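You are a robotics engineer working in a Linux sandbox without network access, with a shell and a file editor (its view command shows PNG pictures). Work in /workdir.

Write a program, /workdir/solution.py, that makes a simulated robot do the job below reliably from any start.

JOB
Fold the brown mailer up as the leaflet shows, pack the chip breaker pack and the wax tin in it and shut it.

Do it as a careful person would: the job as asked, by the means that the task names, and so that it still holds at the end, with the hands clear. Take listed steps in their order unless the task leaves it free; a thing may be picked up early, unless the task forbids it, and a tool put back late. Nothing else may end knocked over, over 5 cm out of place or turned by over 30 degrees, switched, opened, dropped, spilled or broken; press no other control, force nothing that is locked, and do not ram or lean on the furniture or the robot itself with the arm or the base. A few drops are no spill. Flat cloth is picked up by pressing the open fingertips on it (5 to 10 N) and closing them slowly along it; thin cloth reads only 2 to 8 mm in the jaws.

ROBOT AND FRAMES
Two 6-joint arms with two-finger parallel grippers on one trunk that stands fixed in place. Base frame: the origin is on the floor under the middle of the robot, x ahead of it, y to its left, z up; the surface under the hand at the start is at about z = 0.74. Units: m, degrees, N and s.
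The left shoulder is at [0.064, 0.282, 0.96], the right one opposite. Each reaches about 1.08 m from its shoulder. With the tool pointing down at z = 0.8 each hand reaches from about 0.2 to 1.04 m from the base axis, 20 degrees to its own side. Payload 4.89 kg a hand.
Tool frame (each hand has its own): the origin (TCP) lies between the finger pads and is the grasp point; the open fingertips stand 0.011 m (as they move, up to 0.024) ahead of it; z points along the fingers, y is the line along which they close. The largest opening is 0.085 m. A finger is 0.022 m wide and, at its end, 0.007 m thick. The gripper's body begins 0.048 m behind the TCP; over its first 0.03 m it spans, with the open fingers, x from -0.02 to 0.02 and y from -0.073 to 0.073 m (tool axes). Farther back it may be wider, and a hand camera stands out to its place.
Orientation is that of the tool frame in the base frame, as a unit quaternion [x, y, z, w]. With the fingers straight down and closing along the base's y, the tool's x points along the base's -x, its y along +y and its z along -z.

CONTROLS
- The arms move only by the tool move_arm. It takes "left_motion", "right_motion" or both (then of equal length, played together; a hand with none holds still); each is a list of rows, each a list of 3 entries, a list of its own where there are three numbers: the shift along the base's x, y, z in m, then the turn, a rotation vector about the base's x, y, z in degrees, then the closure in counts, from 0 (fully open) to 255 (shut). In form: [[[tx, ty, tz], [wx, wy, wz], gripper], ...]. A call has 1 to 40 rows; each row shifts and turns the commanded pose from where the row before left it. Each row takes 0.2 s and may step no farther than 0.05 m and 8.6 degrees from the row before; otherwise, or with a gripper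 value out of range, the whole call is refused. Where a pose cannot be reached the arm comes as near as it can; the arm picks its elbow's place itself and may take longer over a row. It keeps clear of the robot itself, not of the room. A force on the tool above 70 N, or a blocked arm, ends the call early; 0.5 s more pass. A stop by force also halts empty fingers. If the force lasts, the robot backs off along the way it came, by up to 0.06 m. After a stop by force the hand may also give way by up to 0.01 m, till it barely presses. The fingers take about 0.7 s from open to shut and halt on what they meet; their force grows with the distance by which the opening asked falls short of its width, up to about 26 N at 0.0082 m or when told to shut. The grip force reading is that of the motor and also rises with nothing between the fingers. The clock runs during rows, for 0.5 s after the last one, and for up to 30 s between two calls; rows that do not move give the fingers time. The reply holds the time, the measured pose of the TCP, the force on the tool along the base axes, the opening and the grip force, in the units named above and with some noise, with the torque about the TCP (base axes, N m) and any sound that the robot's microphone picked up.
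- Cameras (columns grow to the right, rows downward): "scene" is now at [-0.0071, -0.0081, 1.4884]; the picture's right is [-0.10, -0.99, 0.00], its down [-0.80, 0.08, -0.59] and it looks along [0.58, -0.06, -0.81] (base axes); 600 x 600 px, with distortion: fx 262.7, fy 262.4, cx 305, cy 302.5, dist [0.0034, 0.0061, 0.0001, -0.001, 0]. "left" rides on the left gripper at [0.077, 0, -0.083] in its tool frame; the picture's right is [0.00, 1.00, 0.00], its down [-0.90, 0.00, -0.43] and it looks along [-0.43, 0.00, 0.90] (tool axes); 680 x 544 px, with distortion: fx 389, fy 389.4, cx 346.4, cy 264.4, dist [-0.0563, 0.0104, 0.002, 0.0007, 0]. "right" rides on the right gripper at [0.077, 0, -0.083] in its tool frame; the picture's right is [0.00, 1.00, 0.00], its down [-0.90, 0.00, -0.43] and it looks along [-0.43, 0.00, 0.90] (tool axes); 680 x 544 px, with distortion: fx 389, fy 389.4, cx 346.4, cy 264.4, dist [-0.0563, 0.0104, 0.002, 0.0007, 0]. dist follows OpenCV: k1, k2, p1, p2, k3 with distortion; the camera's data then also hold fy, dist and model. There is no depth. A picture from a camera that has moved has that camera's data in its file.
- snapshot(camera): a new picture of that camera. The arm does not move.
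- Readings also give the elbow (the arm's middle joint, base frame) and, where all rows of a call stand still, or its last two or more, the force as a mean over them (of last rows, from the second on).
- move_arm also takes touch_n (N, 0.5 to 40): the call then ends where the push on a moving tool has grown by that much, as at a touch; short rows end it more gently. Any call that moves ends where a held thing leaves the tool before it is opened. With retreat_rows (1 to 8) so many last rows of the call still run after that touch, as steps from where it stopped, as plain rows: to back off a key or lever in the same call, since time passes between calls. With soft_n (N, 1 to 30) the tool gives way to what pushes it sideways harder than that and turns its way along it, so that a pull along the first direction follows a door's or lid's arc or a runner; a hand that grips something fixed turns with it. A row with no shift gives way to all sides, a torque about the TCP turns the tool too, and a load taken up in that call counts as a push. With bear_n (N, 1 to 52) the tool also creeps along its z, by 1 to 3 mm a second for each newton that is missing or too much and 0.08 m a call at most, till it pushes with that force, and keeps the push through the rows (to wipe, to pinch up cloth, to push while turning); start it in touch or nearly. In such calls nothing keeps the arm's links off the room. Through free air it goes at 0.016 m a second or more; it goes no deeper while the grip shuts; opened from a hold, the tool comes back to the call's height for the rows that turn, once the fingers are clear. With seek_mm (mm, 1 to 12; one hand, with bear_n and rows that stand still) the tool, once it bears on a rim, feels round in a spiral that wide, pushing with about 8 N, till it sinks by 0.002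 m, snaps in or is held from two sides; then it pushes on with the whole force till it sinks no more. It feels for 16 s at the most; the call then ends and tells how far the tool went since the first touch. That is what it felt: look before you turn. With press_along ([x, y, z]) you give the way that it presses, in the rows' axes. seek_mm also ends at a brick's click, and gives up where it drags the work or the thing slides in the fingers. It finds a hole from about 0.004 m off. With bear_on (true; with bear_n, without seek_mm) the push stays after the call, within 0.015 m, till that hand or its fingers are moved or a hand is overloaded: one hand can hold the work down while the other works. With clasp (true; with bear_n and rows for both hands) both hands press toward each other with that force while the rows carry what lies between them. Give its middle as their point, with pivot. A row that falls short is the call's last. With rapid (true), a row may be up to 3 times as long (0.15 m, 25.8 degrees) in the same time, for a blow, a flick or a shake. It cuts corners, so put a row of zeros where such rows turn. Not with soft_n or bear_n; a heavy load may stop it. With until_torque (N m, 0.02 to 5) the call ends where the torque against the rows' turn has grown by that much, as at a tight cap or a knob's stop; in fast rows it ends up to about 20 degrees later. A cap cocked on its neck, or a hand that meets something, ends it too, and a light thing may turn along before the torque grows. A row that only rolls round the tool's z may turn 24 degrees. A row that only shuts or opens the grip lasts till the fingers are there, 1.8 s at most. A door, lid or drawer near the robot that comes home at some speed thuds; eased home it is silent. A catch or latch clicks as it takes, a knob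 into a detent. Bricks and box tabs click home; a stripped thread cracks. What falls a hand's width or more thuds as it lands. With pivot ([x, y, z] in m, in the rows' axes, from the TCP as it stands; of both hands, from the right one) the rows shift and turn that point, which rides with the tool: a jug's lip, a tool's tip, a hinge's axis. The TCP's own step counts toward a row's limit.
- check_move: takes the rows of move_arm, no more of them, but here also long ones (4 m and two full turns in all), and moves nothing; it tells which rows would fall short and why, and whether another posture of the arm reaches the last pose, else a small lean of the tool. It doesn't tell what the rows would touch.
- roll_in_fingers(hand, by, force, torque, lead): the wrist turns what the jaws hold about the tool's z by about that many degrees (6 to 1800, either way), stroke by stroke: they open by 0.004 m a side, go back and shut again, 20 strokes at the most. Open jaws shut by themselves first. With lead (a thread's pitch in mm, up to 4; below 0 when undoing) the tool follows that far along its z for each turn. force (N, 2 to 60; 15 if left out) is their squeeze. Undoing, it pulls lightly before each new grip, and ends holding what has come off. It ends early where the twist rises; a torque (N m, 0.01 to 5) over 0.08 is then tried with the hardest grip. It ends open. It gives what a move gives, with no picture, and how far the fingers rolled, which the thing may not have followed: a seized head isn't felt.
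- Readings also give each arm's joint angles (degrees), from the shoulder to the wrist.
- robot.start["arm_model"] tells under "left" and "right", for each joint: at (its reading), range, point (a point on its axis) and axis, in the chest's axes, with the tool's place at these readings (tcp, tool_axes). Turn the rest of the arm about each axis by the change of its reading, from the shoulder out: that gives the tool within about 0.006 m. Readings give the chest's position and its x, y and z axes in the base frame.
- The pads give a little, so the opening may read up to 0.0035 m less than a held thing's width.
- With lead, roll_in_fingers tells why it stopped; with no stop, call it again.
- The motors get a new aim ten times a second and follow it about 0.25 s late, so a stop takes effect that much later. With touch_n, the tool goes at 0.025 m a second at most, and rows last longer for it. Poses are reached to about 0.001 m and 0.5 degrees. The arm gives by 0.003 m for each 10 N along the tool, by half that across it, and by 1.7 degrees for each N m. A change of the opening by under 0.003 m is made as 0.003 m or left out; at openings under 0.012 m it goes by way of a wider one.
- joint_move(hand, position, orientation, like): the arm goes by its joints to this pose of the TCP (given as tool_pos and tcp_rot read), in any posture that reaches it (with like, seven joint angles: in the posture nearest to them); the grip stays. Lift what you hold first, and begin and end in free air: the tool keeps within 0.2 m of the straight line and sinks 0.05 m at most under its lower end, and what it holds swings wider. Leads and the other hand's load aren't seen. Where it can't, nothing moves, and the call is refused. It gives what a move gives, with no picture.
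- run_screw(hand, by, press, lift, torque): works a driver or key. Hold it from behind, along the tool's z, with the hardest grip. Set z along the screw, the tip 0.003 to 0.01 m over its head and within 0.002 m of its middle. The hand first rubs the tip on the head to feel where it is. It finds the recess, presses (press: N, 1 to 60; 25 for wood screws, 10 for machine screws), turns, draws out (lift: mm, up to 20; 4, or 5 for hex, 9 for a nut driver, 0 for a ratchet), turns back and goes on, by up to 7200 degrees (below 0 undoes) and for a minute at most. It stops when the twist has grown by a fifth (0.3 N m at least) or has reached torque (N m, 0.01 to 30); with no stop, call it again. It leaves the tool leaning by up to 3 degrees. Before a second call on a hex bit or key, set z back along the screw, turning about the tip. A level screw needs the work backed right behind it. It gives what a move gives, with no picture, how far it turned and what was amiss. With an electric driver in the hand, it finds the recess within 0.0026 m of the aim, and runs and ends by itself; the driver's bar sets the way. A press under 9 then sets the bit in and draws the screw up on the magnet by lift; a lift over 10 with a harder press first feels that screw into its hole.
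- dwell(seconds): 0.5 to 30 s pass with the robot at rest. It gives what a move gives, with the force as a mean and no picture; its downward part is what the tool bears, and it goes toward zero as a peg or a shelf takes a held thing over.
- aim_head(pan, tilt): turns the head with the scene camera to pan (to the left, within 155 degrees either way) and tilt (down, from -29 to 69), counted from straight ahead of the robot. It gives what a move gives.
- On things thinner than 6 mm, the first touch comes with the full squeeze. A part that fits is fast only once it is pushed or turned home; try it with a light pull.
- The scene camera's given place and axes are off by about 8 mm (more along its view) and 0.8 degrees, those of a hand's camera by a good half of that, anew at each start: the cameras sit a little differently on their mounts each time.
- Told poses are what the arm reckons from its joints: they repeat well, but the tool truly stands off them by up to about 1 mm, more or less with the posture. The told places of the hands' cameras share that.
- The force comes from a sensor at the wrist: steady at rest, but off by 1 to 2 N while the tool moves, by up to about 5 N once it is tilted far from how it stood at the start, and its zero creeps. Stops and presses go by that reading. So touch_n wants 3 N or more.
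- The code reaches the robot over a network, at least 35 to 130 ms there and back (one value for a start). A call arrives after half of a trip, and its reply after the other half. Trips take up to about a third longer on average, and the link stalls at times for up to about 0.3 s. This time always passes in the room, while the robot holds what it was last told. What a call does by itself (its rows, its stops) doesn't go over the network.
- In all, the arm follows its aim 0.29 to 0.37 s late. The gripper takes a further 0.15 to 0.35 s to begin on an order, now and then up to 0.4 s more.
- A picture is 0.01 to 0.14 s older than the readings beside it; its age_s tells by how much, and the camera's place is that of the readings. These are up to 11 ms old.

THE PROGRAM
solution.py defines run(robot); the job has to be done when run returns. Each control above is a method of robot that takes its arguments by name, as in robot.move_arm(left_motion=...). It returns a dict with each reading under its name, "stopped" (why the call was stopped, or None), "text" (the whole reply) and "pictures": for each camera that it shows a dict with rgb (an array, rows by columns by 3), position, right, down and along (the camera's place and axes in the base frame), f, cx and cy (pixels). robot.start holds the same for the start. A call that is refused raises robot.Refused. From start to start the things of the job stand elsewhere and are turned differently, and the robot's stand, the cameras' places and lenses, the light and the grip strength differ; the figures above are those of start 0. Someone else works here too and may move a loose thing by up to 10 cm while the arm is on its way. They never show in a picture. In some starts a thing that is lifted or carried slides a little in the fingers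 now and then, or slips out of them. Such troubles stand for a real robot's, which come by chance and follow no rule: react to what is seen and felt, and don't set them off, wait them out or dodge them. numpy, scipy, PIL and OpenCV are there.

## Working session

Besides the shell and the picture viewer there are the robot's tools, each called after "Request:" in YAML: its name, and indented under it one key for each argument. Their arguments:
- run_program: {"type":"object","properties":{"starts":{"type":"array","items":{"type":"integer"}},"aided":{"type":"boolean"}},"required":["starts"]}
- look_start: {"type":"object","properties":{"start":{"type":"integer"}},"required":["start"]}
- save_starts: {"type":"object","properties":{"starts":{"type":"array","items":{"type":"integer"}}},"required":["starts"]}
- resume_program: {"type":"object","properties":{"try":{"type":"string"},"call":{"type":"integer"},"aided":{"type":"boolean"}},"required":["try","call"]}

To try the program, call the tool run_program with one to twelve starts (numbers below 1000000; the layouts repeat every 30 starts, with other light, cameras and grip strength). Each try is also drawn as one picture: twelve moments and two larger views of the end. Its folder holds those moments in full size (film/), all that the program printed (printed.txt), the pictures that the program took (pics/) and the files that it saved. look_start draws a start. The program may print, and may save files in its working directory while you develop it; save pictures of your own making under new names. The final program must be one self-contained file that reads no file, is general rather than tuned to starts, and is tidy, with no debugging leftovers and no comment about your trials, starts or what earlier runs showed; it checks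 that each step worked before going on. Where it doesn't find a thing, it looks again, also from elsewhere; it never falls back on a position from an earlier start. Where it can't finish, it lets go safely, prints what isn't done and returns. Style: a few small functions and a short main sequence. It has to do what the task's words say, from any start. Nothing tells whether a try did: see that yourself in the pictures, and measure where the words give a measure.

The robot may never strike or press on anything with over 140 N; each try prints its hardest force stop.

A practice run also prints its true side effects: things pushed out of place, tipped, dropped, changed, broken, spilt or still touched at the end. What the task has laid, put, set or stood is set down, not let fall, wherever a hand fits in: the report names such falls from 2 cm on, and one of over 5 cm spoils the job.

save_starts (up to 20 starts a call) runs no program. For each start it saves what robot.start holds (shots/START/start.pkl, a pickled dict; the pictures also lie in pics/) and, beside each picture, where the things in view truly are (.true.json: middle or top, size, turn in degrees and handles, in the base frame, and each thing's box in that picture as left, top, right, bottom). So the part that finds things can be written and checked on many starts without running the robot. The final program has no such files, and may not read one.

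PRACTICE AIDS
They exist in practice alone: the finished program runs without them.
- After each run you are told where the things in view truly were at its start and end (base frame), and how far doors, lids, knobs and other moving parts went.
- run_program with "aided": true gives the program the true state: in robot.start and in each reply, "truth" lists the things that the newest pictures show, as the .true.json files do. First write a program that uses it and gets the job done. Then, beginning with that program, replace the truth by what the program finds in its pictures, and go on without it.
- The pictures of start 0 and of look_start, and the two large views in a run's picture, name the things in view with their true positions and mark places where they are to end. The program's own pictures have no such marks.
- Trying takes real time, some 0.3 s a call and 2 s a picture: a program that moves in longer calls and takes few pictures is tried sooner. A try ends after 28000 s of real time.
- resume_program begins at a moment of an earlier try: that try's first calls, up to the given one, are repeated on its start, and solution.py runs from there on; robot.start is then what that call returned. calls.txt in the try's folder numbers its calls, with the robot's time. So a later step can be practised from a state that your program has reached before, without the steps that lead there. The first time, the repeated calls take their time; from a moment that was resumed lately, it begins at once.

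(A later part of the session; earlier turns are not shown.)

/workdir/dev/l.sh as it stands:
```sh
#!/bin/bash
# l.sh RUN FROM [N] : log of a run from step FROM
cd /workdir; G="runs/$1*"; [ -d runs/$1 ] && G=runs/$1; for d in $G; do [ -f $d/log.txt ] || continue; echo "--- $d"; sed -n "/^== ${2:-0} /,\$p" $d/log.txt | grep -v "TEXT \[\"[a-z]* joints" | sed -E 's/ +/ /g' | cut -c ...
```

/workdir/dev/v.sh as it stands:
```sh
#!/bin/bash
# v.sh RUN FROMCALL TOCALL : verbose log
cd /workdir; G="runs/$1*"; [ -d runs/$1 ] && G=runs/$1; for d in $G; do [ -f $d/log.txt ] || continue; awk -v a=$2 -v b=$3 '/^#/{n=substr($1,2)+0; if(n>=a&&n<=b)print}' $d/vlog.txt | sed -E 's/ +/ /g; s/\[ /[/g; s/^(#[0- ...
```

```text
truly, parts that move: brown mailer right back ear turns from 90 (shut) to 0 (open) degrees: 0 at the start, -1.3 to 155.9 on the way, 89.5 at the end; brown mailer right lid wing turns from 90 (shut) to 0 (open) degrees: 0 at the start, -1 to 165.8 on the way, 98.4 at the end; brown mailer right inner wall turns from 90 (shut) to 0 (open) degrees: 0 at the start, -0.2 to 118 on the way, 86.3 at the end; brown mailer right wall top turns from 90 (shut) to 0 (open) degrees: 0 at the start, -0.2 to 98.2 on the way, 93 at the end; brown mailer right outer wall turns from 90 (shut) to 0 (open) degrees: -0 at the start, -0.1 to 90.5 on the way, 89.5 at the end; brown mailer lid turns from 90 (shut) to 0 (open) degrees: -0 at the start, -6.1 to 91.2 on the way, 91.2 at the end; brown mailer back wall turns from 90 (shut) to 0 (open) degrees: -0 at the start, -0 to 135.3 on the way, 91.2 at the end; brown mailer right front ear turns from 90 (shut) to 0 (open) degrees: -0 at the start, -0.1 to 158.1 on the way, 89.5 at the end
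The mailer is folded, packed and shut.

start 3026: the program ran to its end; ended at 887 s after 403 calls; force stops 0; side effects: none; picture: runs/057_start3026/film.png
truly, at the start (base frame, m): brown mailer middle [0.463, 0.083, 0.741], turned -87.0 degrees; chip breaker pack middle [0.626, 0.331, 0.748], turned -62.0 degrees; brown mailer inside top [0.467, 0.083, 0.743], turned -87.0 degrees; wax tin middle [0.553, -0.308, 0.748], turned 2.0 degrees; brown mailer left lid wing middle [0.622, 0.201, 0.741], turned to 0.0 degrees (shut 90.0, open 0.0); short lattice strip middle [0.553, 0.457, 0.75], turned -2.0 degrees; brown mailer left back ear middle [0.538, 0.206, 0.741], turned to 0.0 degrees (shut 90.0, open 0.0); ball of twine middle [0.905, -0.31, 0.775], turned -90.0 degrees; brown mailer left inner wall middle [0.451, 0.275, 0.741], turned to 0.0 degrees (shut 90.0, open 0.0); short lattice strip middle [0.557, 0.503, 0.75], turned -1.0 degrees; brown mailer left wall top middle [0.453, 0.243, 0.741], turned to 0.0 degrees (shut 90.0, open 0.0); brown mailer right lid wing middle [0.635, -0.016, 0.741], turned to 0.0 degrees (shut 90.0, open 0.0); brown mailer right inner wall middle [0.475, -0.11, 0.741], turned to 0.0 degrees (shut 90.0, open 0.0); brown mailer left outer wall middle [0.455, 0.21, 0.741], turned to -0.0 degrees (shut 90.0, open 0.0); brown mailer right back ear middle [0.552, -0.031, 0.741], turned to 0.0 degrees (shut 90.0, open 0.0); brown mailer right wall top middle [0.473, -0.078, 0.741], turned to 0.0 degrees (shut 90.0, open 0.0)
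truly, at the end (base frame, m): brown mailer middle [0.479, -0.086, 0.741], turned -91.0 degrees; chip breaker pack middle [0.48, -0.088, 0.751], turned -91.0 degrees; brown mailer inside top [0.483, -0.086, 0.743], turned -91.0 degrees; wax tin middle [0.485, -0.083, 0.767], turned 5.0 degrees; brown mailer right wall top middle [0.478, -0.181, 0.8], turned to 92.7 degrees (shut 90.0, open 0.0); brown mailer left wall top middle [0.48, 0.01, 0.8], turned to 92.8 degrees (shut 90.0, open 0.0); brown mailer right outer wall middle [0.478, -0.184, 0.771], turned to 89.5 degrees (shut 90.0, open 0.0); brown mailer right lid wing middle [0.479, -0.169, 0.777], turned to 99.2 degrees (shut 90.0, open 0.0); brown mailer left outer wall middle [0.48, 0.013, 0.771], turned to 89.6 degrees (shut 90.0, open 0.0); brown mailer right inner wall middle [0.478, -0.177, 0.771], turned to 86.6 degrees (shut 90.0, open 0.0); brown mailer left lid wing middle [0.481, -0.001, 0.777], turned to 97.0 degrees (shut 90.0, open 0.0); brown mailer right back ear middle [0.508, -0.181, 0.769], turned to 89.5 degrees (shut 90.0, open 0.0); brown mailer left inner wall middle [0.48, 0.006, 0.771], turned to 86.5 degrees (shut 90.0, open 0.0); brown mailer right front ear middle [0.447, -0.18, 0.77], turned to 89.5 degrees (shut 90.0, open 0.0); brown mailer lid middle [0.479, -0.086, 0.798], turned to 91.2 degrees (shut 90.0, open 0.0); brown mailer back wall middle [0.532, -0.086, 0.771], turned to 91.2 degrees (shut 90.0, open 0.0)
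truly, parts that move: brown mailer left lid wing turns from 90 (shut) to 0 (open) degrees: 0 at the start, 0 to 163.3 on the way, 97 at the end; brown mailer left back ear turns from 90 (shut) to 0 (open) degrees: 0 at the start, -1.1 to 154.8 on the way, 89.6 at the end; brown mailer left inner wall turns from 90 (shut) to 0 (open) degrees: 0 at the start, 0 to 107.1 on the way, 86.5 at the end; brown mailer left wall top turns from 90 (shut) to 0 (open) degrees: 0 at the start, 0 to 97.1 on the way, 92.8 at the end; brown mailer right lid wing turns from 90 (shut) to 0 (open) degrees: 0 at the start, -0.9 to 167.1 on the way, 99.2 at the end; brown mailer right inner wall turns from 90 (shut) to 0 (open) degrees: 0 at the start, 0 to 111.4 on the way, 86.6 at the end; brown mailer left outer wall turns from 90 (shut) to 0 (open) degrees: -0 at the start, -0.1 to 90.5 on the way, 89.6 at the end; brown mailer right back ear turns from 90 (shut) to 0 (open) degrees: 0 at the start, -1.2 to 154.4 on the way, 89.5 at the end
The mailer is folded, packed and shut.
```

```bash
cd /workdir && ls runs/057_start3013 runs/057_start3013/film; ls runs/057_start3013/pics | grep png | tr '\n' ' '; echo; grep -n -i "left the tool\|thud\|stopped" runs/057_start3013/calls.txt | cut -c1-200 | head; sed -n 290,312p runs/057_start3013/calls.txt | cut -c1-160
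python3 - <<'E'
import cv2,glob,numpy as np
ims=[]
for d in sorted(glob.glob('/workdir/runs/057_*')):
    f=sorted(glob.glob(d+'/pics/*_right.png'))[-1]; im=cv2.imread(f)[40:300,200:560].copy(); cv2.putText(im,d[-4:]+' '+f[-13:-10],(4,16),0,0.55,(255,255,255),1); ims.append(im)
cv2.imwrite('/workdir/v/a.png',np.vstack([np.hstack(ims[k:k+4]) for k in range(0,12,4)]))
E
```

```text
runs/057_start3013:
calls.txt
film
film.png
pics
printed.txt
solution.py

runs/057_start3013/film:
00_0s.png
01_28s.png
02_54s.png
03_95s.png
04_141s.png
05_207s.png
06_298s.png
07_421s.png
08_601s.png
09_707s.png
10_828s.png
11_960s.png
000_left.png 000_right.png 000_scene.png 002_scene.png 004_right.png 005_left.png 010_scene.png 027_scene.png 042_scene.png 047_right.png 048_left.png 051_right.png 052_left.png 054_right.png 055_left.png 060_scene.png 062_scene.png 073_right.png 096_right.png 115_right.png 126_right.png 135_right.png 144_right.png 152_right.png 157_right.png 170_right.png 179_right.png 192_right.png 201_left.png 214_left.png 222_left.png 238_left.png 242_right.png 248_left.png 270_left.png 278_right.png 292_right.png 301_right.png 326_right.png 331_right.png 337_left.png 340_left.png 342_left.png 345_left.png 356_scene.png 358_right.png 364_left.png 367_left.png 369_left.png 372_left.png 378_left.png 387_left.png 391_left.png 397_right.png 400_right.png 402_right.png 405_right.png 411_right.png 419_right.png 426_left.png 433_left.png 441_right.png 448_right.png 452_left.png 459_right.png 468_right.png 473_left.png 479_right.png 491_right.png 
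290 677.2 s move_arm
291 678.3 s move_arm
292 678.4 s snapshot
293 680.5 s move_arm
294 681.8 s move_arm
295 681.8 s snapshot
296 683.4 s move_arm
297 683.4 s snapshot
298 684.8 s move_arm
299 686.0 s move_arm
300 686.1 s snapshot
301 688.5 s move_arm
302 690.5 s move_arm
303 692.1 s move_arm
304 696.7 s move_arm
305 698.0 s move_arm
306 698.9 s move_arm
307 702.4 s move_arm
308 704.9 s move_arm
309 707.0 s move_arm
310 707.1 s snapshot
311 709.6 s move_arm
312 709.7 s snapshot
```

View /workdir/v/a.png

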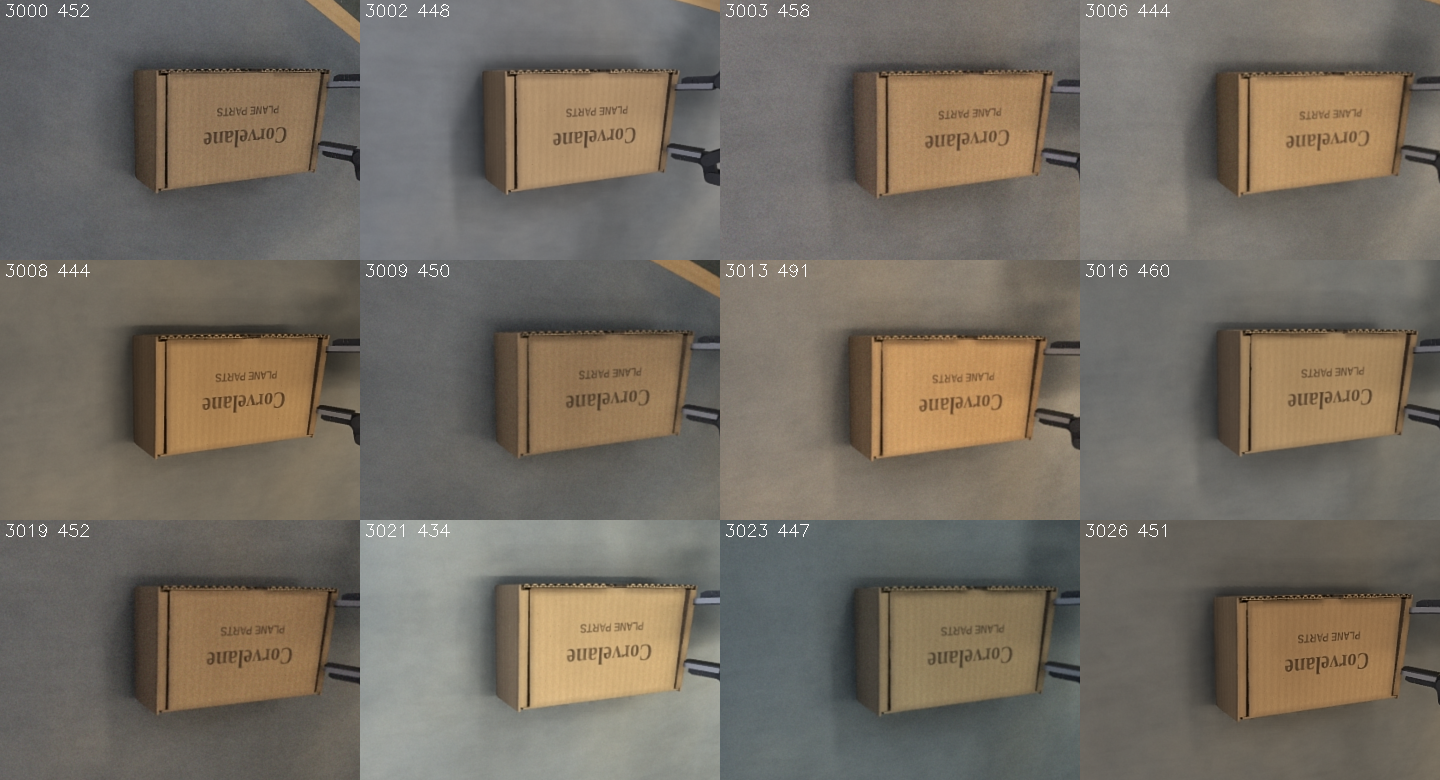

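```bash
cd /workdir && python3 - <<'E'
import cv2,glob,numpy as np
d='/workdir/runs/057_start3013/pics/'
ims=[]
for n in ('337_left','345_left','364_left','378_left'):
    im=cv2.resize(cv2.imread(d+n+'.png'),None,fx=.6,fy=.6); cv2.putText(im,n,(4,16),0,0.55,(255,255,255),1); ims.append(im)
cv2.imwrite('/workdir/v/a.png',np.hstack(ims))
E
cat runs/057_start3013/printed.txt
```

```text
pack_breakers: the chip breaker pack is not well held
The mailer is folded, packed and shut.
```

View /workdir/v/a.png

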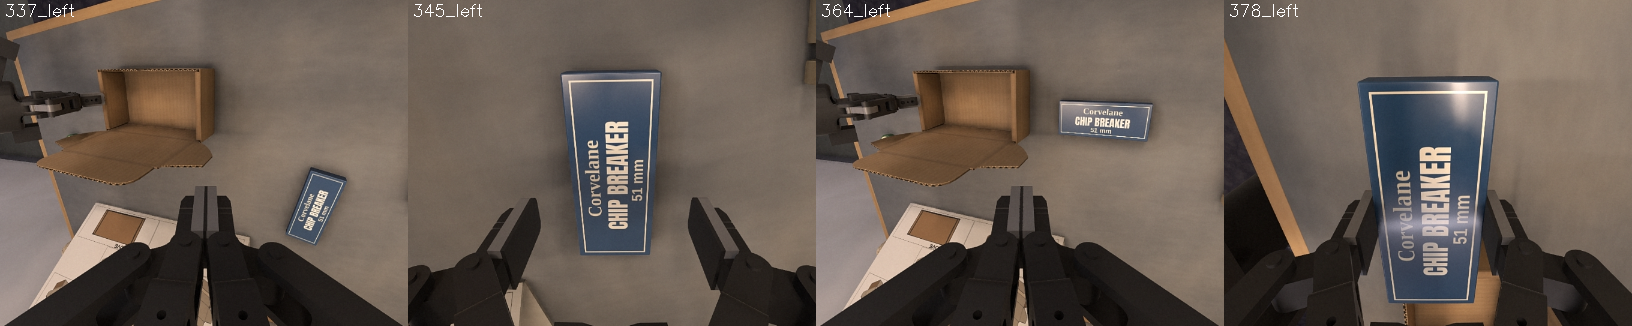

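```bash
cd /workdir; dev/l.sh 054_start32 3 8; n=$(grep -o "^== 3 .* #[0-9]*" runs/054_start32/log.txt | grep -o "[0-9]*$"); W=170 dev/v.sh 054_start32 $((n+7)) $((n+36)) | grep pry | sed -E 's/[0-9]+>break_back_crease:[0-9]+>//'; for d in runs/056_*; do grep "break_back_crease.*pry" $d/vlog.txt | tail -2 | head -1 | sed -E 's/ +/ /g; s/^.*pry:[0-9]+//' | cut -c1-140; done
```

```text
--- runs/054_start32
== 3 break_back_crease () #33 t=52
 look r #40 err [ 0.6 -1.4 0.4] [0.98] 
!! break_back_crease: the edge slipped off the fingers
 look r #59 err [ 1. -1. 0.4] [0.96] 
== 4 raise_front_wall () #72 t=126
 look r #78 err [ 0.8 -1.1 0.4] [0.92] 
 look r #96 err [ 0.7 -0.9 0.3] [0.94] frowal=78(78)
== 5 raise_back_wall () #98 t=183
#41 830>pry:801 r [33. -106.4 8.2] F[0.1 -0.5 0.2] w0.0 l [27.2 87.1 4.7] F[-8.1 -4.9 28. ] w0.0 
#42 830>pry:803>push:603 r [32.9 -106.2 2.6] F[0.3 -0.5 -0.2] w0.0 l [27.2 87.1 4.7] F[-8.3 -4.2 27.8] w0.0 
#43 830>pry:803>push:603 r [32.9 -106.1 2.6] F[0.8 1. 1.8] w0.0 l [27.2 87.1 4.7] F[-8.2 -4.3 27.6] w0.0 
#44 830>pry:803>push:603 r [32.9 -106.2 2.5] F[1.6 0.7 4.9] w0.0 l [27.2 87.1 4.7] F[-8.6 -4.4 27.8] w0.0 
#45 830>pry:807 r [33.3 -132. -0.5] F[0. 0. -1.3] w0.0 l [27.2 87.1 4.7] F[-8.6 -4.5 28.3] w0.0 
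#46 830>pry:808>push:603 r [33.7 -123.1 -0.5] F[-0.9 -4.3 0.2] w0.0 l [27.3 87.1 4.7] F[-7.9 -4. 27.3] w0.0 
#47 830>pry:808>push:603 r [33.3 -122.3 -0.5] F[0.7 -8.5 1.2] w0.0 l [27.4 87.7 4.3] F[-7. -2.4 26.8] w0.0 
#48 830>pry:815 r [33.2 -81. 105.3] F[0.4 -0.5 -0.7] w0.0 l [27.5 88. 4.3] F[-8.1 -2. 27.9] w0.0 
#50 830>pry:819 r [33.1 -131.4 2.5] F[0. 0. -0.5] w0.0 l [27.7 88. 4.3] F[-7.6 -2. 27.7] w0.0 
#60 830>pry:801 r [31.8 -106.5 7.2] F[0.5 -0. -0.4] w0.0 l [25.8 85.4 4.7] F[-8.4 -4.8 28.5] w0.0 
#61 830>pry:803>push:603 r [31.4 -106.2 2.6] F[-0.7 -0.4 2. ] w0.0 l [25.9 85.4 4.7] F[-8.7 -4.1 28.3] w0.0 
#62 830>pry:803>push:603 r [31.4 -106.2 2.6] F[0.3 1.7 2.7] w0.0 l [25.9 85.4 4.7] F[-8.3 -4.2 28.3] w0.0 
#63 830>pry:803>push:603 r [31.4 -106.2 2.5] F[1. 1. 5.6] w0.0 l [25.9 85.4 4.7] F[-8.6 -4.2 28.4] w0.0 
#64 830>pry:807 r [31.5 -132. 0.3] F[-0.3 0. -0.1] w0.0 l [25.9 85.5 4.7] F[-8.2 -4.6 28.7] w0.0 
#65 830>pry:808>push:603 r [31.9 -123.4 0.1] F[-0.7 -6. 1.8] w0.0 l [25.9 85.5 4.7] F[-8. -4. 28.1] w0.0 
#66 830>pry:808>push:603 r [32. -122.6 0.2] F[-0.5 -5.9 0.9] w0.0 l [26.4 86.2 4.8] F[-7.8 -2.9 25.9] w0.0 
#67 830>pry:808>push:603 r [32.4 -122.2 0.1] F[-0.7 -8.9 1.6] w0.0 l [26.8 86.7 4.8] F[-6.2 -1. 25. ] w0.0 
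#68 830>pry:815 r [32.1 -82.8 106.8] F[-0.4 -9.8 5.1] w0.0 l [26.9 87.4 4.7] F[-5. 1.5 24.2] w0.0 bacwal=37 frowal=8
 r [ 34.1 -84.8 107. ] F[ 3.3 -9.6 4.2] w0.0 l [29.4 87.2 4.8] F[-5.1 0.5 24.5] w0.0 bacwal=36 frowal=8
 r [ 31.5 -84.3 107.5] F[ 1.1 -9.9 5.1] w0.0 l [28.8 90.6 4.9] F[-4.5 1.7 23.8] w0.0 bacwal=36 frowal=9
 r [ 32.6 -83.1 107.3] F[ 2.4 -8.2 3.8] w0.0 l [26.1 90.2 4.7] F[-4.9 1.8 24.9] w0.0 bacwal=36 frowal=8
 r [ 33.9 -83. 106.9] F[ 3.1 -8.1 3.9] w0.0 l [25.8 90.9 4.5] F[-4.4 1.3 25.2] w0.0 bacwal=36 frowal=8
 r [ 33.9 -81.4 107.4] F[ 1.9 -7.2 3.5] w0.0 l [28.6 90.3 4.4] F[-4.5 1.5 22.7] w0.0 bacwal=37 frowal=7
 r [ 33.7 -83.2 107.4] F[ 3.5 -9.9 5. ] w0.0 l [28.4 88.6 4.6] F[-2.4 0.7 22.5] w0.0 bacwal=37 frowal=8
 r [ 32.9 -82.6 107.6] F[ 1.5 -11.2 6.2] w0.0 l [32.6 88.9 4.6] F[-3.8 2.5 22.5] w0.0 bacwal=36 frowal=8
 r [ 31.9 -84. 107.1] F[ -1.5 -10.1 4.8] w0.0 l [29.2 87.8 4.9] F[-6. 1.8 24.4] w0.0 bacwal=37 frowal=8
 r [ 34.1 -82.7 107.5] F[ 2.7 -9.4 4.4] w0.0 l [28.4 94.9 5.3] F[-5.1 -0.3 25.8] w0.0 bacwal=37 frowal=7
 r [ 31.4 -83.1 107.2] F[ 1.8 -9.8 5.3] w0.0 l [30. 90.1 4.8] F[-3.7 1.9 23.2] w0.0 bacwal=36 frowal=8
 r [ 31.3 -82.2 107.8] F[ 2.2 -7.5 3.7] w0.0 l [26.2 91. 4.5] F[-4.5 -0.1 26.3] w0.0 bacwal=36 frowal=8
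 r [ 34. -83.8 107.4] F[ 2.3 -8.2 3.4] w0.0 l [27.1 90.8 5. ] F[-3.6 1.3 24. ] w0.0 bacwal=36 frowal=8
```

Request:
run_program:
  starts: [6001,6004,6005,6007,6010,6012,6018,6020,6022,6025,6027,6028]

```text
start 6001: the program ran to its end; ended at 852 s after 378 calls; force stops 0; side effects: none; picture: runs/058_start6001/film.png
truly, at the start (base frame, m): brown mailer middle [0.402, -0.019, 0.741], turned -88.0 degrees; chip breaker pack middle [0.592, 0.2, 0.748], turned -13.0 degrees; brown mailer inside top [0.406, -0.019, 0.743], turned -88.0 degrees; wax tin middle [0.635, -0.208, 0.748], turned 15.0 degrees; mailer leaflet middle [0.806, -0.058, 0.873], turned -89.0 degrees; brown mailer right lid wing middle [0.572, -0.121, 0.741], turned to 0.0 degrees (shut 90.0, open 0.0); brown mailer left lid wing middle [0.564, 0.096, 0.741], turned to 0.0 degrees (shut 90.0, open 0.0); brown mailer left back ear middle [0.48, 0.103, 0.741], turned to 0.0 degrees (shut 90.0, open 0.0); ball of twine middle [0.855, -0.36, 0.775], turned -90.0 degrees; brown mailer right back ear middle [0.488, -0.134, 0.741], turned to 0.0 degrees (shut 90.0, open 0.0); brown mailer left wall top middle [0.396, 0.142, 0.741], turned to 0.0 degrees (shut 90.0, open 0.0); brown mailer left inner wall middle [0.395, 0.174, 0.741], turned to 0.0 degrees (shut 90.0, open 0.0); brown mailer left outer wall middle [0.397, 0.109, 0.741], turned to -0.0 degrees (shut 90.0, open 0.0); brown mailer lid middle [0.567, -0.013, 0.741], turned to -0.0 degrees (shut 90.0, open 0.0); brown mailer back wall middle [0.486, -0.016, 0.741], turned to -0.0 degrees (shut 90.0, open 0.0); brown mailer tuck flap middle [0.645, -0.01, 0.741], turned to -0.0 degrees (shut 90.0, open 0.0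)
truly, at the end (base frame, m): brown mailer middle [0.419, -0.031, 0.741], turned -87.0 degrees; chip breaker pack middle [0.418, -0.034, 0.751], turned -87.0 degrees; brown mailer inside top [0.423, -0.031, 0.743], turned -87.0 degrees; wax tin middle [0.422, -0.031, 0.767], turned 15.0 degrees; brown mailer right wall top middle [0.424, -0.126, 0.8], turned to 92.3 degrees (shut 90.0, open 0.0); brown mailer left wall top middle [0.413, 0.064, 0.8], turned to 90.7 degrees (shut 90.0, open 0.0); brown mailer right outer wall middle [0.425, -0.129, 0.771], turned to 89.5 degrees (shut 90.0, open 0.0); brown mailer right lid wing middle [0.424, -0.115, 0.777], turned to 97.8 degrees (shut 90.0, open 0.0); brown mailer left outer wall middle [0.413, 0.067, 0.771], turned to 89.5 degrees (shut 90.0, open 0.0); brown mailer right inner wall middle [0.424, -0.122, 0.771], turned to 87.0 degrees (shut 90.0, open 0.0); brown mailer left lid wing middle [0.414, 0.053, 0.777], turned to 97.7 degrees (shut 90.0, open 0.0); brown mailer right back ear middle [0.454, -0.124, 0.769], turned to 89.5 degrees (shut 90.0, open 0.0); brown mailer left inner wall middle [0.413, 0.06, 0.771], turned to 88.6 degrees (shut 90.0, open 0.0); brown mailer right front ear middle [0.394, -0.128, 0.77], turned to 89.5 degrees (shut 90.0, open 0.0); brown mailer lid middle [0.419, -0.031, 0.798], turned to 91.2 degrees (shut 90.0, open 0.0); brown mailer back wall middle [0.472, -0.028, 0.771], turned to 91.2 degrees (shut 90.0, open 0.0)
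truly, parts that move: brown mailer right lid wing turns from 90 (shut) to 0 (open) degrees: 0 at the start, -1.2 to 164.8 on the way, 97.8 at the end; brown mailer left lid wing turns from 90 (shut) to 0 (open) degrees: 0 at the start, 0 to 164.7 on the way, 97.7 at the end; brown mailer left back ear turns from 90 (shut) to 0 (open) degrees: 0 at the start, -1.2 to 154.5 on the way, 89.6 at the end; brown mailer right back ear turns from 90 (shut) to 0 (open) degrees: 0 at the start, -1.3 to 153.1 on the way, 89.5 at the end; brown mailer left wall top turns from 90 (shut) to 0 (open) degrees: 0 at the start, 0 to 97.4 on the way, 90.7 at the end; brown mailer left inner wall turns from 90 (shut) to 0 (open) degrees: 0 at the start, 0 to 110.2 on the way, 88.6 at the end; brown mailer left outer wall turns from 90 (shut) to 0 (open) degrees: -0 at the start, -0.2 to 90.5 on the way, 89.5 at the end; brown mailer lid turns from 90 (shut) to 0 (open) degrees: -0 at the start, -6 to 91.2 on the way, 91.2 at the end
The mailer is folded, packed and shut.

start 6004: the program ran to its end; ended at 986 s after 434 calls; force stops 0; side effects: none; picture: runs/058_start6004/film.png
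truly, at the start (base frame, m): brown mailer middle [0.357, 0.011, 0.741], turned -108.0 degrees; chip breaker pack middle [0.507, 0.306, 0.748], turned 119.0 degrees; brown mailer inside top [0.361, 0.009, 0.743], turned -108.0 degrees; wax tin middle [0.394, -0.21, 0.748], turned 60.0 degrees; brown mailer right lid wing middle [0.481, -0.144, 0.741], turned to 0.0 degrees (shut 90.0, open 0.0); brown mailer left inner wall middle [0.417, 0.194, 0.741], turned to 0.0 degrees (shut 90.0, open 0.0); brown mailer left back ear middle [0.472, 0.098, 0.741], turned to 0.0 degrees (shut 90.0, open 0.0); brown mailer left wall top middle [0.407, 0.163, 0.741], turned to 0.0 degrees (shut 90.0, open 0.0); brown mailer left lid wing middle [0.548, 0.062, 0.741], turned to 0.0 degrees (shut 90.0, open 0.0); short lattice strip middle [0.453, 0.407, 0.75], turned -2.0 degrees; brown mailer tuck flap middle [0.588, -0.065, 0.741], turned to -0.0 degrees (shut 90.0, open 0.0); brown mailer left outer wall middle [0.397, 0.132, 0.741], turned to -0.0 degrees (shut 90.0, open 0.0); mailer leaflet middle [0.736, -0.025, 0.873], turned -83.0 degrees; brown mailer right back ear middle [0.398, -0.128, 0.741], turned to 0.0 degrees (shut 90.0, open 0.0); ball of twine middle [0.805, -0.36, 0.775], turned -90.0 degrees; short lattice strip middle [0.457, 0.453, 0.75], turned -1.0 degrees
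truly, at the end (base frame, m): brown mailer middle [0.437, 0.026, 0.741], turned -85.0 degrees; chip breaker pack middle [0.439, 0.022, 0.751], turned 94.0 degrees; brown mailer inside top [0.441, 0.026, 0.743], turned -85.0 degrees; wax tin middle [0.44, 0.027, 0.767], turned 35.0 degrees; brown mailer right wall top middle [0.445, -0.069, 0.8], turned to 91.0 degrees (shut 90.0, open 0.0); brown mailer left wall top middle [0.43, 0.121, 0.8], turned to 91.2 degrees (shut 90.0, open 0.0); brown mailer right outer wall middle [0.445, -0.072, 0.771], turned to 89.5 degrees (shut 90.0, open 0.0); brown mailer right lid wing middle [0.445, -0.058, 0.777], turned to 98.1 degrees (shut 90.0, open 0.0); brown mailer left outer wall middle [0.429, 0.124, 0.771], turned to 89.5 degrees (shut 90.0, open 0.0); brown mailer left lid wing middle [0.431, 0.109, 0.777], turned to 99.4 degrees (shut 90.0, open 0.0); brown mailer right inner wall middle [0.444, -0.065, 0.771], turned to 88.3 degrees (shut 90.0, open 0.0); brown mailer right back ear middle [0.474, -0.067, 0.769], turned to 89.5 degrees (shut 90.0, open 0.0); brown mailer left inner wall middle [0.43, 0.117, 0.771], turned to 88.1 degrees (shut 90.0, open 0.0); brown mailer right front ear middle [0.414, -0.071, 0.77], turned to 89.5 degrees (shut 90.0, open 0.0); brown mailer left front ear middle [0.399, 0.118, 0.77], turned to 89.5 degrees (shut 90.0, open 0.0); brown mailer lid middle [0.438, 0.026, 0.798], turned to 91.2 degrees (shut 90.0, open 0.0)
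truly, parts that move: brown mailer right lid wing turns from 90 (shut) to 0 (open) degrees: 0 at the start, -1.4 to 165 on the way, 98.1 at the end; brown mailer left inner wall turns from 90 (shut) to 0 (open) degrees: 0 at the start, 0 to 110.7 on the way, 88.1 at the end; brown mailer left back ear turns from 90 (shut) to 0 (open) degrees: 0 at the start, -1.2 to 153.3 on the way, 90.4 at the end; brown mailer left wall top turns from 90 (shut) to 0 (open) degrees: 0 at the start, 0 to 96.5 on the way, 91.2 at the end; brown mailer left lid wing turns from 90 (shut) to 0 (open) degrees: 0 at the start, 0 to 167.1 on the way, 99.4 at the end; brown mailer tuck flap turns from 90 (shut) to 0 (open) degrees: -0 at the start, -0 to 111.3 on the way, 88.3 at the end; brown mailer left outer wall turns from 90 (shut) to 0 (open) degrees: -0 at the start, -0.2 to 90.5 on the way, 89.5 at the end; brown mailer right back ear turns from 90 (shut) to 0 (open) degrees: 0 at the start, -1.3 to 153.7 on the way, 89.5 at the end
The mailer is folded, packed and shut.

start 6005: the program ran to its end; ended at 921 s after 414 calls; force stops 0; side effects: none; picture: runs/058_start6005/film.png
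truly, at the start (base frame, m): brown mailer middle [0.315, 0.067, 0.741], turned -68.0 degrees; chip breaker pack middle [0.484, 0.421, 0.748], turned -109.0 degrees; brown mailer inside top [0.318, 0.068, 0.743], turned -68.0 degrees; wax tin middle [0.549, -0.082, 0.748], turned 166.0 degrees; short lattice strip middle [0.453, 0.557, 0.75], turned -2.0 degrees; brown mailer right lid wing middle [0.509, 0.028, 0.741], turned to 0.0 degrees (shut 90.0, open 0.0); short lattice strip middle [0.457, 0.603, 0.75], turned -1.0 degrees; brown mailer right back ear middle [0.435, -0.013, 0.741], turned to 0.0 degrees (shut 90.0, open 0.0); ball of twine middle [0.805, -0.21, 0.775], turned -90.0 degrees; brown mailer right inner wall middle [0.387, -0.112, 0.741], turned to 0.0 degrees (shut 90.0, open 0.0); short lattice strip middle [0.461, 0.649, 0.75], turned 0.0 degrees; brown mailer left lid wing middle [0.428, 0.229, 0.741], turned to 0.0 degrees (shut 90.0, open 0.0); brown mailer right wall top middle [0.375, -0.082, 0.741], turned to 0.0 degrees (shut 90.0, open 0.0); brown mailer right outer wall middle [0.362, -0.052, 0.741], turned to -0.0 degrees (shut 90.0, open 0.0); brown mailer tuck flap middle [0.541, 0.158, 0.741], turned to -0.0 degrees (shut 90.0, open 0.0); mailer leaflet middle [0.764, 0.177, 0.873], turned -87.0 degrees
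truly, at the end (base frame, m): brown mailer middle [0.475, 0.134, 0.741], turned -118.0 degrees; chip breaker pack middle [0.475, 0.133, 0.751], turned -118.0 degrees; brown mailer inside top [0.479, 0.133, 0.743], turned -118.0 degrees; wax tin middle [0.48, 0.134, 0.767], turned 166.0 degrees; brown mailer right wall top middle [0.43, 0.05, 0.801], turned to 90.1 degrees (shut 90.0, open 0.0); brown mailer left wall top middle [0.52, 0.219, 0.801], turned to 90.1 degrees (shut 90.0, open 0.0); brown mailer right outer wall middle [0.429, 0.047, 0.771], turned to 89.5 degrees (shut 90.0, open 0.0); brown mailer left outer wall middle [0.521, 0.221, 0.771], turned to 89.5 degrees (shut 90.0, open 0.0); brown mailer right lid wing middle [0.436, 0.06, 0.777], turned to 97.1 degrees (shut 90.0, open 0.0); brown mailer left lid wing middle [0.515, 0.209, 0.777], turned to 96.4 degrees (shut 90.0, open 0.0); brown mailer right inner wall middle [0.432, 0.054, 0.772], turned to 89.2 degrees (shut 90.0, open 0.0); brown mailer left inner wall middle [0.518, 0.215, 0.772], turned to 89.3 degrees (shut 90.0, open 0.0); brown mailer right back ear middle [0.457, 0.037, 0.769], turned to 89.5 degrees (shut 90.0, open 0.0); brown mailer right front ear middle [0.403, 0.065, 0.77], turned to 89.5 degrees (shut 90.0, open 0.0); mailer leaflet middle [0.764, 0.177, 0.873], turned -87.0 degrees; brown mailer lid middle [0.475, 0.134, 0.798], turned to 91.2 degrees (shut 90.0, open 0.0)
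truly, parts that move: brown mailer right lid wing turns from 90 (shut) to 0 (open) degrees: 0 at the start, -1.2 to 164.3 on the way, 97.1 at the end; brown mailer right back ear turns from 90 (shut) to 0 (open) degrees: 0 at the start, -1 to 154 on the way, 89.5 at the end; brown mailer right inner wall turns from 90 (shut) to 0 (open) degrees: 0 at the start, -0.1 to 113.1 on the way, 89.2 at the end; brown mailer left lid wing turns from 90 (shut) to 0 (open) degrees: 0 at the start, 0 to 162.8 on the way, 96.4 at the end; brown mailer right wall top turns from 90 (shut) to 0 (open) degrees: 0 at the start, 0 to 97 on the way, 90.1 at the end; brown mailer right outer wall turns from 90 (shut) to 0 (open) degrees: -0 at the start, -0.1 to 90.5 on the way, 89.5 at the end; brown mailer tuck flap turns from 90 (shut) to 0 (open) degrees: -0 at the start, -0 to 111.7 on the way, 88.3 at the end; brown mailer left back ear turns from 90 (shut) to 0 (open) degrees: 0 at the start, -1 to 153.5 on the way, 89.5 at the end
The mailer is folded, packed and shut.

start 6007: the program ran to its end; ended at 923 s after 417 calls; force stops 0; side effects: none; picture: runs/058_start6007/film.png
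truly, at the start (base frame, m): brown mailer middle [0.371, -0.017, 0.742], turned -100.0 degrees; chip breaker pack middle [0.455, 0.295, 0.748], turned -64.0 degrees; brown mailer inside top [0.375, -0.018, 0.743], turned -100.0 degrees; wax tin middle [0.527, -0.272, 0.748], turned -101.0 degrees; ball of twine middle [0.805, -0.31, 0.775], turned -90.0 degrees; short lattice strip middle [0.453, 0.457, 0.75], turned -2.0 degrees; mailer leaflet middle [0.742, 0.043, 0.873], turned -91.0 degrees; brown mailer left inner wall middle [0.403, 0.173, 0.741], turned to -0.0 degrees (shut 90.0, open 0.0); brown mailer left back ear middle [0.472, 0.086, 0.741], turned to 0.0 degrees (shut 90.0, open 0.0); brown mailer left lid wing middle [0.553, 0.062, 0.742], turned to 0.0 degrees (shut 90.0, open 0.0); brown mailer left wall top middle [0.398, 0.141, 0.741], turned to -0.0 degrees (shut 90.0, open 0.0); short lattice strip middle [0.457, 0.503, 0.75], turned -1.0 degrees; brown mailer right lid wing middle [0.517, -0.152, 0.742], turned to 0.0 degrees (shut 90.0, open 0.0); brown mailer left outer wall middle [0.393, 0.109, 0.741], turned to -0.0 degrees (shut 90.0, open 0.0); short lattice strip middle [0.461, 0.549, 0.75], turned 0.0 degrees; brown mailer tuck flap middle [0.612, -0.058, 0.742], turned to -0.0 degrees (shut 90.0, open 0.0)
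truly, at the end (base frame, m): brown mailer middle [0.406, -0.038, 0.741], turned -87.0 degrees; chip breaker pack middle [0.406, -0.042, 0.751], turned -88.0 degrees; brown mailer inside top [0.41, -0.038, 0.743], turned -87.0 degrees; wax tin middle [0.41, -0.036, 0.767], turned -99.0 degrees; brown mailer right wall top middle [0.411, -0.133, 0.8], turned to 92.2 degrees (shut 90.0, open 0.0); brown mailer left wall top middle [0.401, 0.057, 0.801], turned to 88.9 degrees (shut 90.0, open 0.0); brown mailer right lid wing middle [0.411, -0.122, 0.778], turned to 97.7 degrees (shut 90.0, open 0.0); brown mailer right outer wall middle [0.411, -0.137, 0.771], turned to 89.5 degrees (shut 90.0, open 0.0); brown mailer left lid wing middle [0.402, 0.046, 0.778], turned to 98.2 degrees (shut 90.0, open 0.0); brown mailer left outer wall middle [0.401, 0.06, 0.771], turned to 89.5 degrees (shut 90.0, open 0.0); brown mailer left inner wall middle [0.401, 0.053, 0.772], turned to 90.4 degrees (shut 90.0, open 0.0); brown mailer right inner wall middle [0.411, -0.129, 0.771], turned to 87.1 degrees (shut 90.0, open 0.0); brown mailer right back ear middle [0.441, -0.132, 0.769], turned to 89.5 degrees (shut 90.0, open 0.0); brown mailer right front ear middle [0.381, -0.135, 0.77], turned to 89.5 degrees (shut 90.0, open 0.0); brown mailer lid middle [0.406, -0.038, 0.799], turned to 90.2 degrees (shut 90.0, open 0.0); brown mailer back wall middle [0.459, -0.035, 0.771], turned to 91.2 degrees (shut 90.0, open 0.0)
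truly, parts that move: brown mailer left inner wall turns from 90 (shut) to 0 (open) degrees: -0 at the start, -0 to 118.5 on the way, 90.4 at the end; brown mailer left back ear turns from 90 (shut) to 0 (open) degrees: 0 at the start, -1.1 to 155.4 on the way, 89.5 at the end; brown mailer left lid wing turns from 90 (shut) to 0 (open) degrees: 0 at the start, 0 to 165.2 on the way, 98.2 at the end; brown mailer left wall top turns from 90 (shut) to 0 (open) degrees: -0 at the start, -0 to 94.3 on the way, 88.9 at the end; brown mailer right lid wing turns from 90 (shut) to 0 (open) degrees: 0 at the start, -1.4 to 164.7 on the way, 97.7 at the end; brown mailer left outer wall turns from 90 (shut) to 0 (open) degrees: -0 at the start, -0.2 to 90.5 on the way, 89.5 at the end; brown mailer tuck flap turns from 90 (shut) to 0 (open) degrees: -0 at the start, -0.1 to 111.5 on the way, 89.3 at the end; brown mailer right inner wall turns from 90 (shut) to 0 (open) degrees: -0 at the start, -0.1 to 119.5 on the way, 87.1 at the end
The mailer is folded, packed and shut.

start 6010: the program ran to its end; ended at 918 s after 412 calls; force stops 0; side effects: none; picture: runs/058_start6010/film.png
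truly, at the start (base frame, m): brown mailer middle [0.552, -0.039, 0.741], turned -74.0 degrees; chip breaker pack middle [0.744, 0.272, 0.748], turned -16.0 degrees; brown mailer inside top [0.556, -0.038, 0.743], turned -74.0 degrees; wax tin middle [0.76, -0.294, 0.748], turned 123.0 degrees; brown mailer right inner wall middle [0.606, -0.224, 0.741], turned to 0.0 degrees (shut 90.0, open 0.0); brown mailer left inner wall middle [0.499, 0.147, 0.741], turned to 0.0 degrees (shut 90.0, open 0.0); brown mailer left wall top middle [0.508, 0.116, 0.741], turned to 0.0 degrees (shut 90.0, open 0.0); brown mailer right wall top middle [0.597, -0.193, 0.741], turned to 0.0 degrees (shut 90.0, open 0.0); brown mailer left outer wall middle [0.517, 0.084, 0.741], turned to -0.0 degrees (shut 90.0, open 0.0); brown mailer right outer wall middle [0.588, -0.162, 0.741], turned to -0.0 degrees (shut 90.0, open 0.0); brown mailer left back ear middle [0.598, 0.098, 0.741], turned to 0.0 degrees (shut 90.0, open 0.0); brown mailer right back ear middle [0.664, -0.13, 0.741], turned to 0.0 degrees (shut 90.0, open 0.0); brown mailer left front ear middle [0.44, 0.053, 0.741], turned to -0.0 degrees (shut 90.0, open 0.0); brown mailer right front ear middle [0.506, -0.175, 0.741], turned to -0.0 degrees (shut 90.0, open 0.0); brown mailer left lid wing middle [0.682, 0.112, 0.741], turned to 0.0 degrees (shut 90.0, open 0.0); brown mailer right lid wing middle [0.742, -0.097, 0.741], turned to 0.0 degrees (shut 90.0, open 0.0)
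truly, at the end (base frame, m): brown mailer middle [0.579, -0.037, 0.741], turned -85.0 degrees; chip breaker pack middle [0.582, -0.04, 0.751], turned -86.0 degrees; brown mailer inside top [0.583, -0.037, 0.743], turned -85.0 degrees; wax tin middle [0.58, -0.035, 0.767], turned 123.0 degrees; brown mailer right wall top middle [0.586, -0.132, 0.8], turned to 91.7 degrees (shut 90.0, open 0.0); brown mailer left wall top middle [0.571, 0.058, 0.801], turned to 90.3 degrees (shut 90.0, open 0.0); brown mailer right outer wall middle [0.587, -0.135, 0.771], turned to 89.5 degrees (shut 90.0, open 0.0); brown mailer left outer wall middle [0.571, 0.061, 0.771], turned to 89.5 degrees (shut 90.0, open 0.0); brown mailer right lid wing middle [0.586, -0.121, 0.777], turned to 97.6 degrees (shut 90.0, open 0.0); brown mailer left lid wing middle [0.573, 0.046, 0.777], turned to 98.4 degrees (shut 90.0, open 0.0); brown mailer right inner wall middle [0.586, -0.128, 0.771], turned to 87.6 degrees (shut 90.0, open 0.0); brown mailer left inner wall middle [0.572, 0.054, 0.771], turned to 89.0 degrees (shut 90.0, open 0.0); brown mailer right back ear middle [0.616, -0.13, 0.769], turned to 89.5 degrees (shut 90.0, open 0.0); brown mailer left front ear middle [0.541, 0.055, 0.77], turned to 89.5 degrees (shut 90.0, open 0.0); brown mailer right front ear middle [0.556, -0.134, 0.77], turned to 89.5 degrees (shut 90.0, open 0.0); brown mailer lid middle [0.579, -0.037, 0.798], turned to 91.2 degrees (shut 90.0, open 0.0)
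truly, parts that move: brown mailer right inner wall turns from 90 (shut) to 0 (open) degrees: 0 at the start, 0 to 119.3 on the way, 87.6 at the end; brown mailer left inner wall turns from 90 (shut) to 0 (open) degrees: 0 at the start, 0 to 115.1 on the way, 89 at the end; brown mailer left wall top turns from 90 (shut) to 0 (open) degrees: 0 at the start, 0 to 92.4 on the way, 90.3 at the end; brown mailer right wall top turns from 90 (shut) to 0 (open) degrees: 0 at the start, -0.1 to 96 on the way, 91.7 at the end; brown mailer left outer wall turns from 90 (shut) to 0 (open) degrees: -0 at the start, -0.2 to 90.5 on the way, 89.5 at the end; brown mailer right outer wall turns from 90 (shut) to 0 (open) degrees: -0 at the start, -0.1 to 90.4 on the way, 89.5 at the end; brown mailer left back ear turns from 90 (shut) to 0 (open) degrees: 0 at the start, -1.2 to 154.1 on the way, 89.5 at the end; brown mailer right back ear turns from 90 (shut) to 0 (open) degrees: 0 at the start, -1.2 to 153.6 on the way, 89.5 at the end
raise_front_wall: the edge slipped off the fingers
The mailer is folded, packed and shut.

start 6012: the program ran to its end; ended at 931 s after 418 calls; force stops 0; side effects: none; picture: runs/058_start6012/film.png
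truly, at the start (base frame, m): brown mailer middle [0.365, 0.076, 0.741], turned -99.0 degrees; chip breaker pack middle [0.544, 0.304, 0.748], turned -118.0 degrees; brown mailer inside top [0.369, 0.076, 0.743], turned -99.0 degrees; wax tin middle [0.543, -0.27, 0.748], turned 38.0 degrees; ball of twine middle [0.855, -0.26, 0.775], turned -90.0 degrees; brown mailer left lid wing middle [0.547, 0.157, 0.741], turned to 0.0 degrees (shut 90.0, open 0.0); brown mailer left back ear middle [0.465, 0.18, 0.741], turned to 0.0 degrees (shut 90.0, open 0.0); mailer leaflet middle [0.795, 0.029, 0.873], turned -88.0 degrees; short lattice strip middle [0.503, 0.507, 0.75], turned -2.0 degrees; brown mailer right lid wing middle [0.512, -0.057, 0.741], turned to 0.0 degrees (shut 90.0, open 0.0); brown mailer left inner wall middle [0.396, 0.267, 0.741], turned to 0.0 degrees (shut 90.0, open 0.0); brown mailer left wall top middle [0.391, 0.235, 0.741], turned to 0.0 degrees (shut 90.0, open 0.0); short lattice strip middle [0.507, 0.553, 0.75], turned -1.0 degrees; brown mailer left outer wall middle [0.386, 0.203, 0.741], turned to -0.0 degrees (shut 90.0, open 0.0); brown mailer tuck flap middle [0.606, 0.037, 0.741], turned to -0.0 degrees (shut 90.0, open 0.0); brown mailer lid middle [0.529, 0.05, 0.741], turned to -0.0 degrees (shut 90.0, open 0.0)
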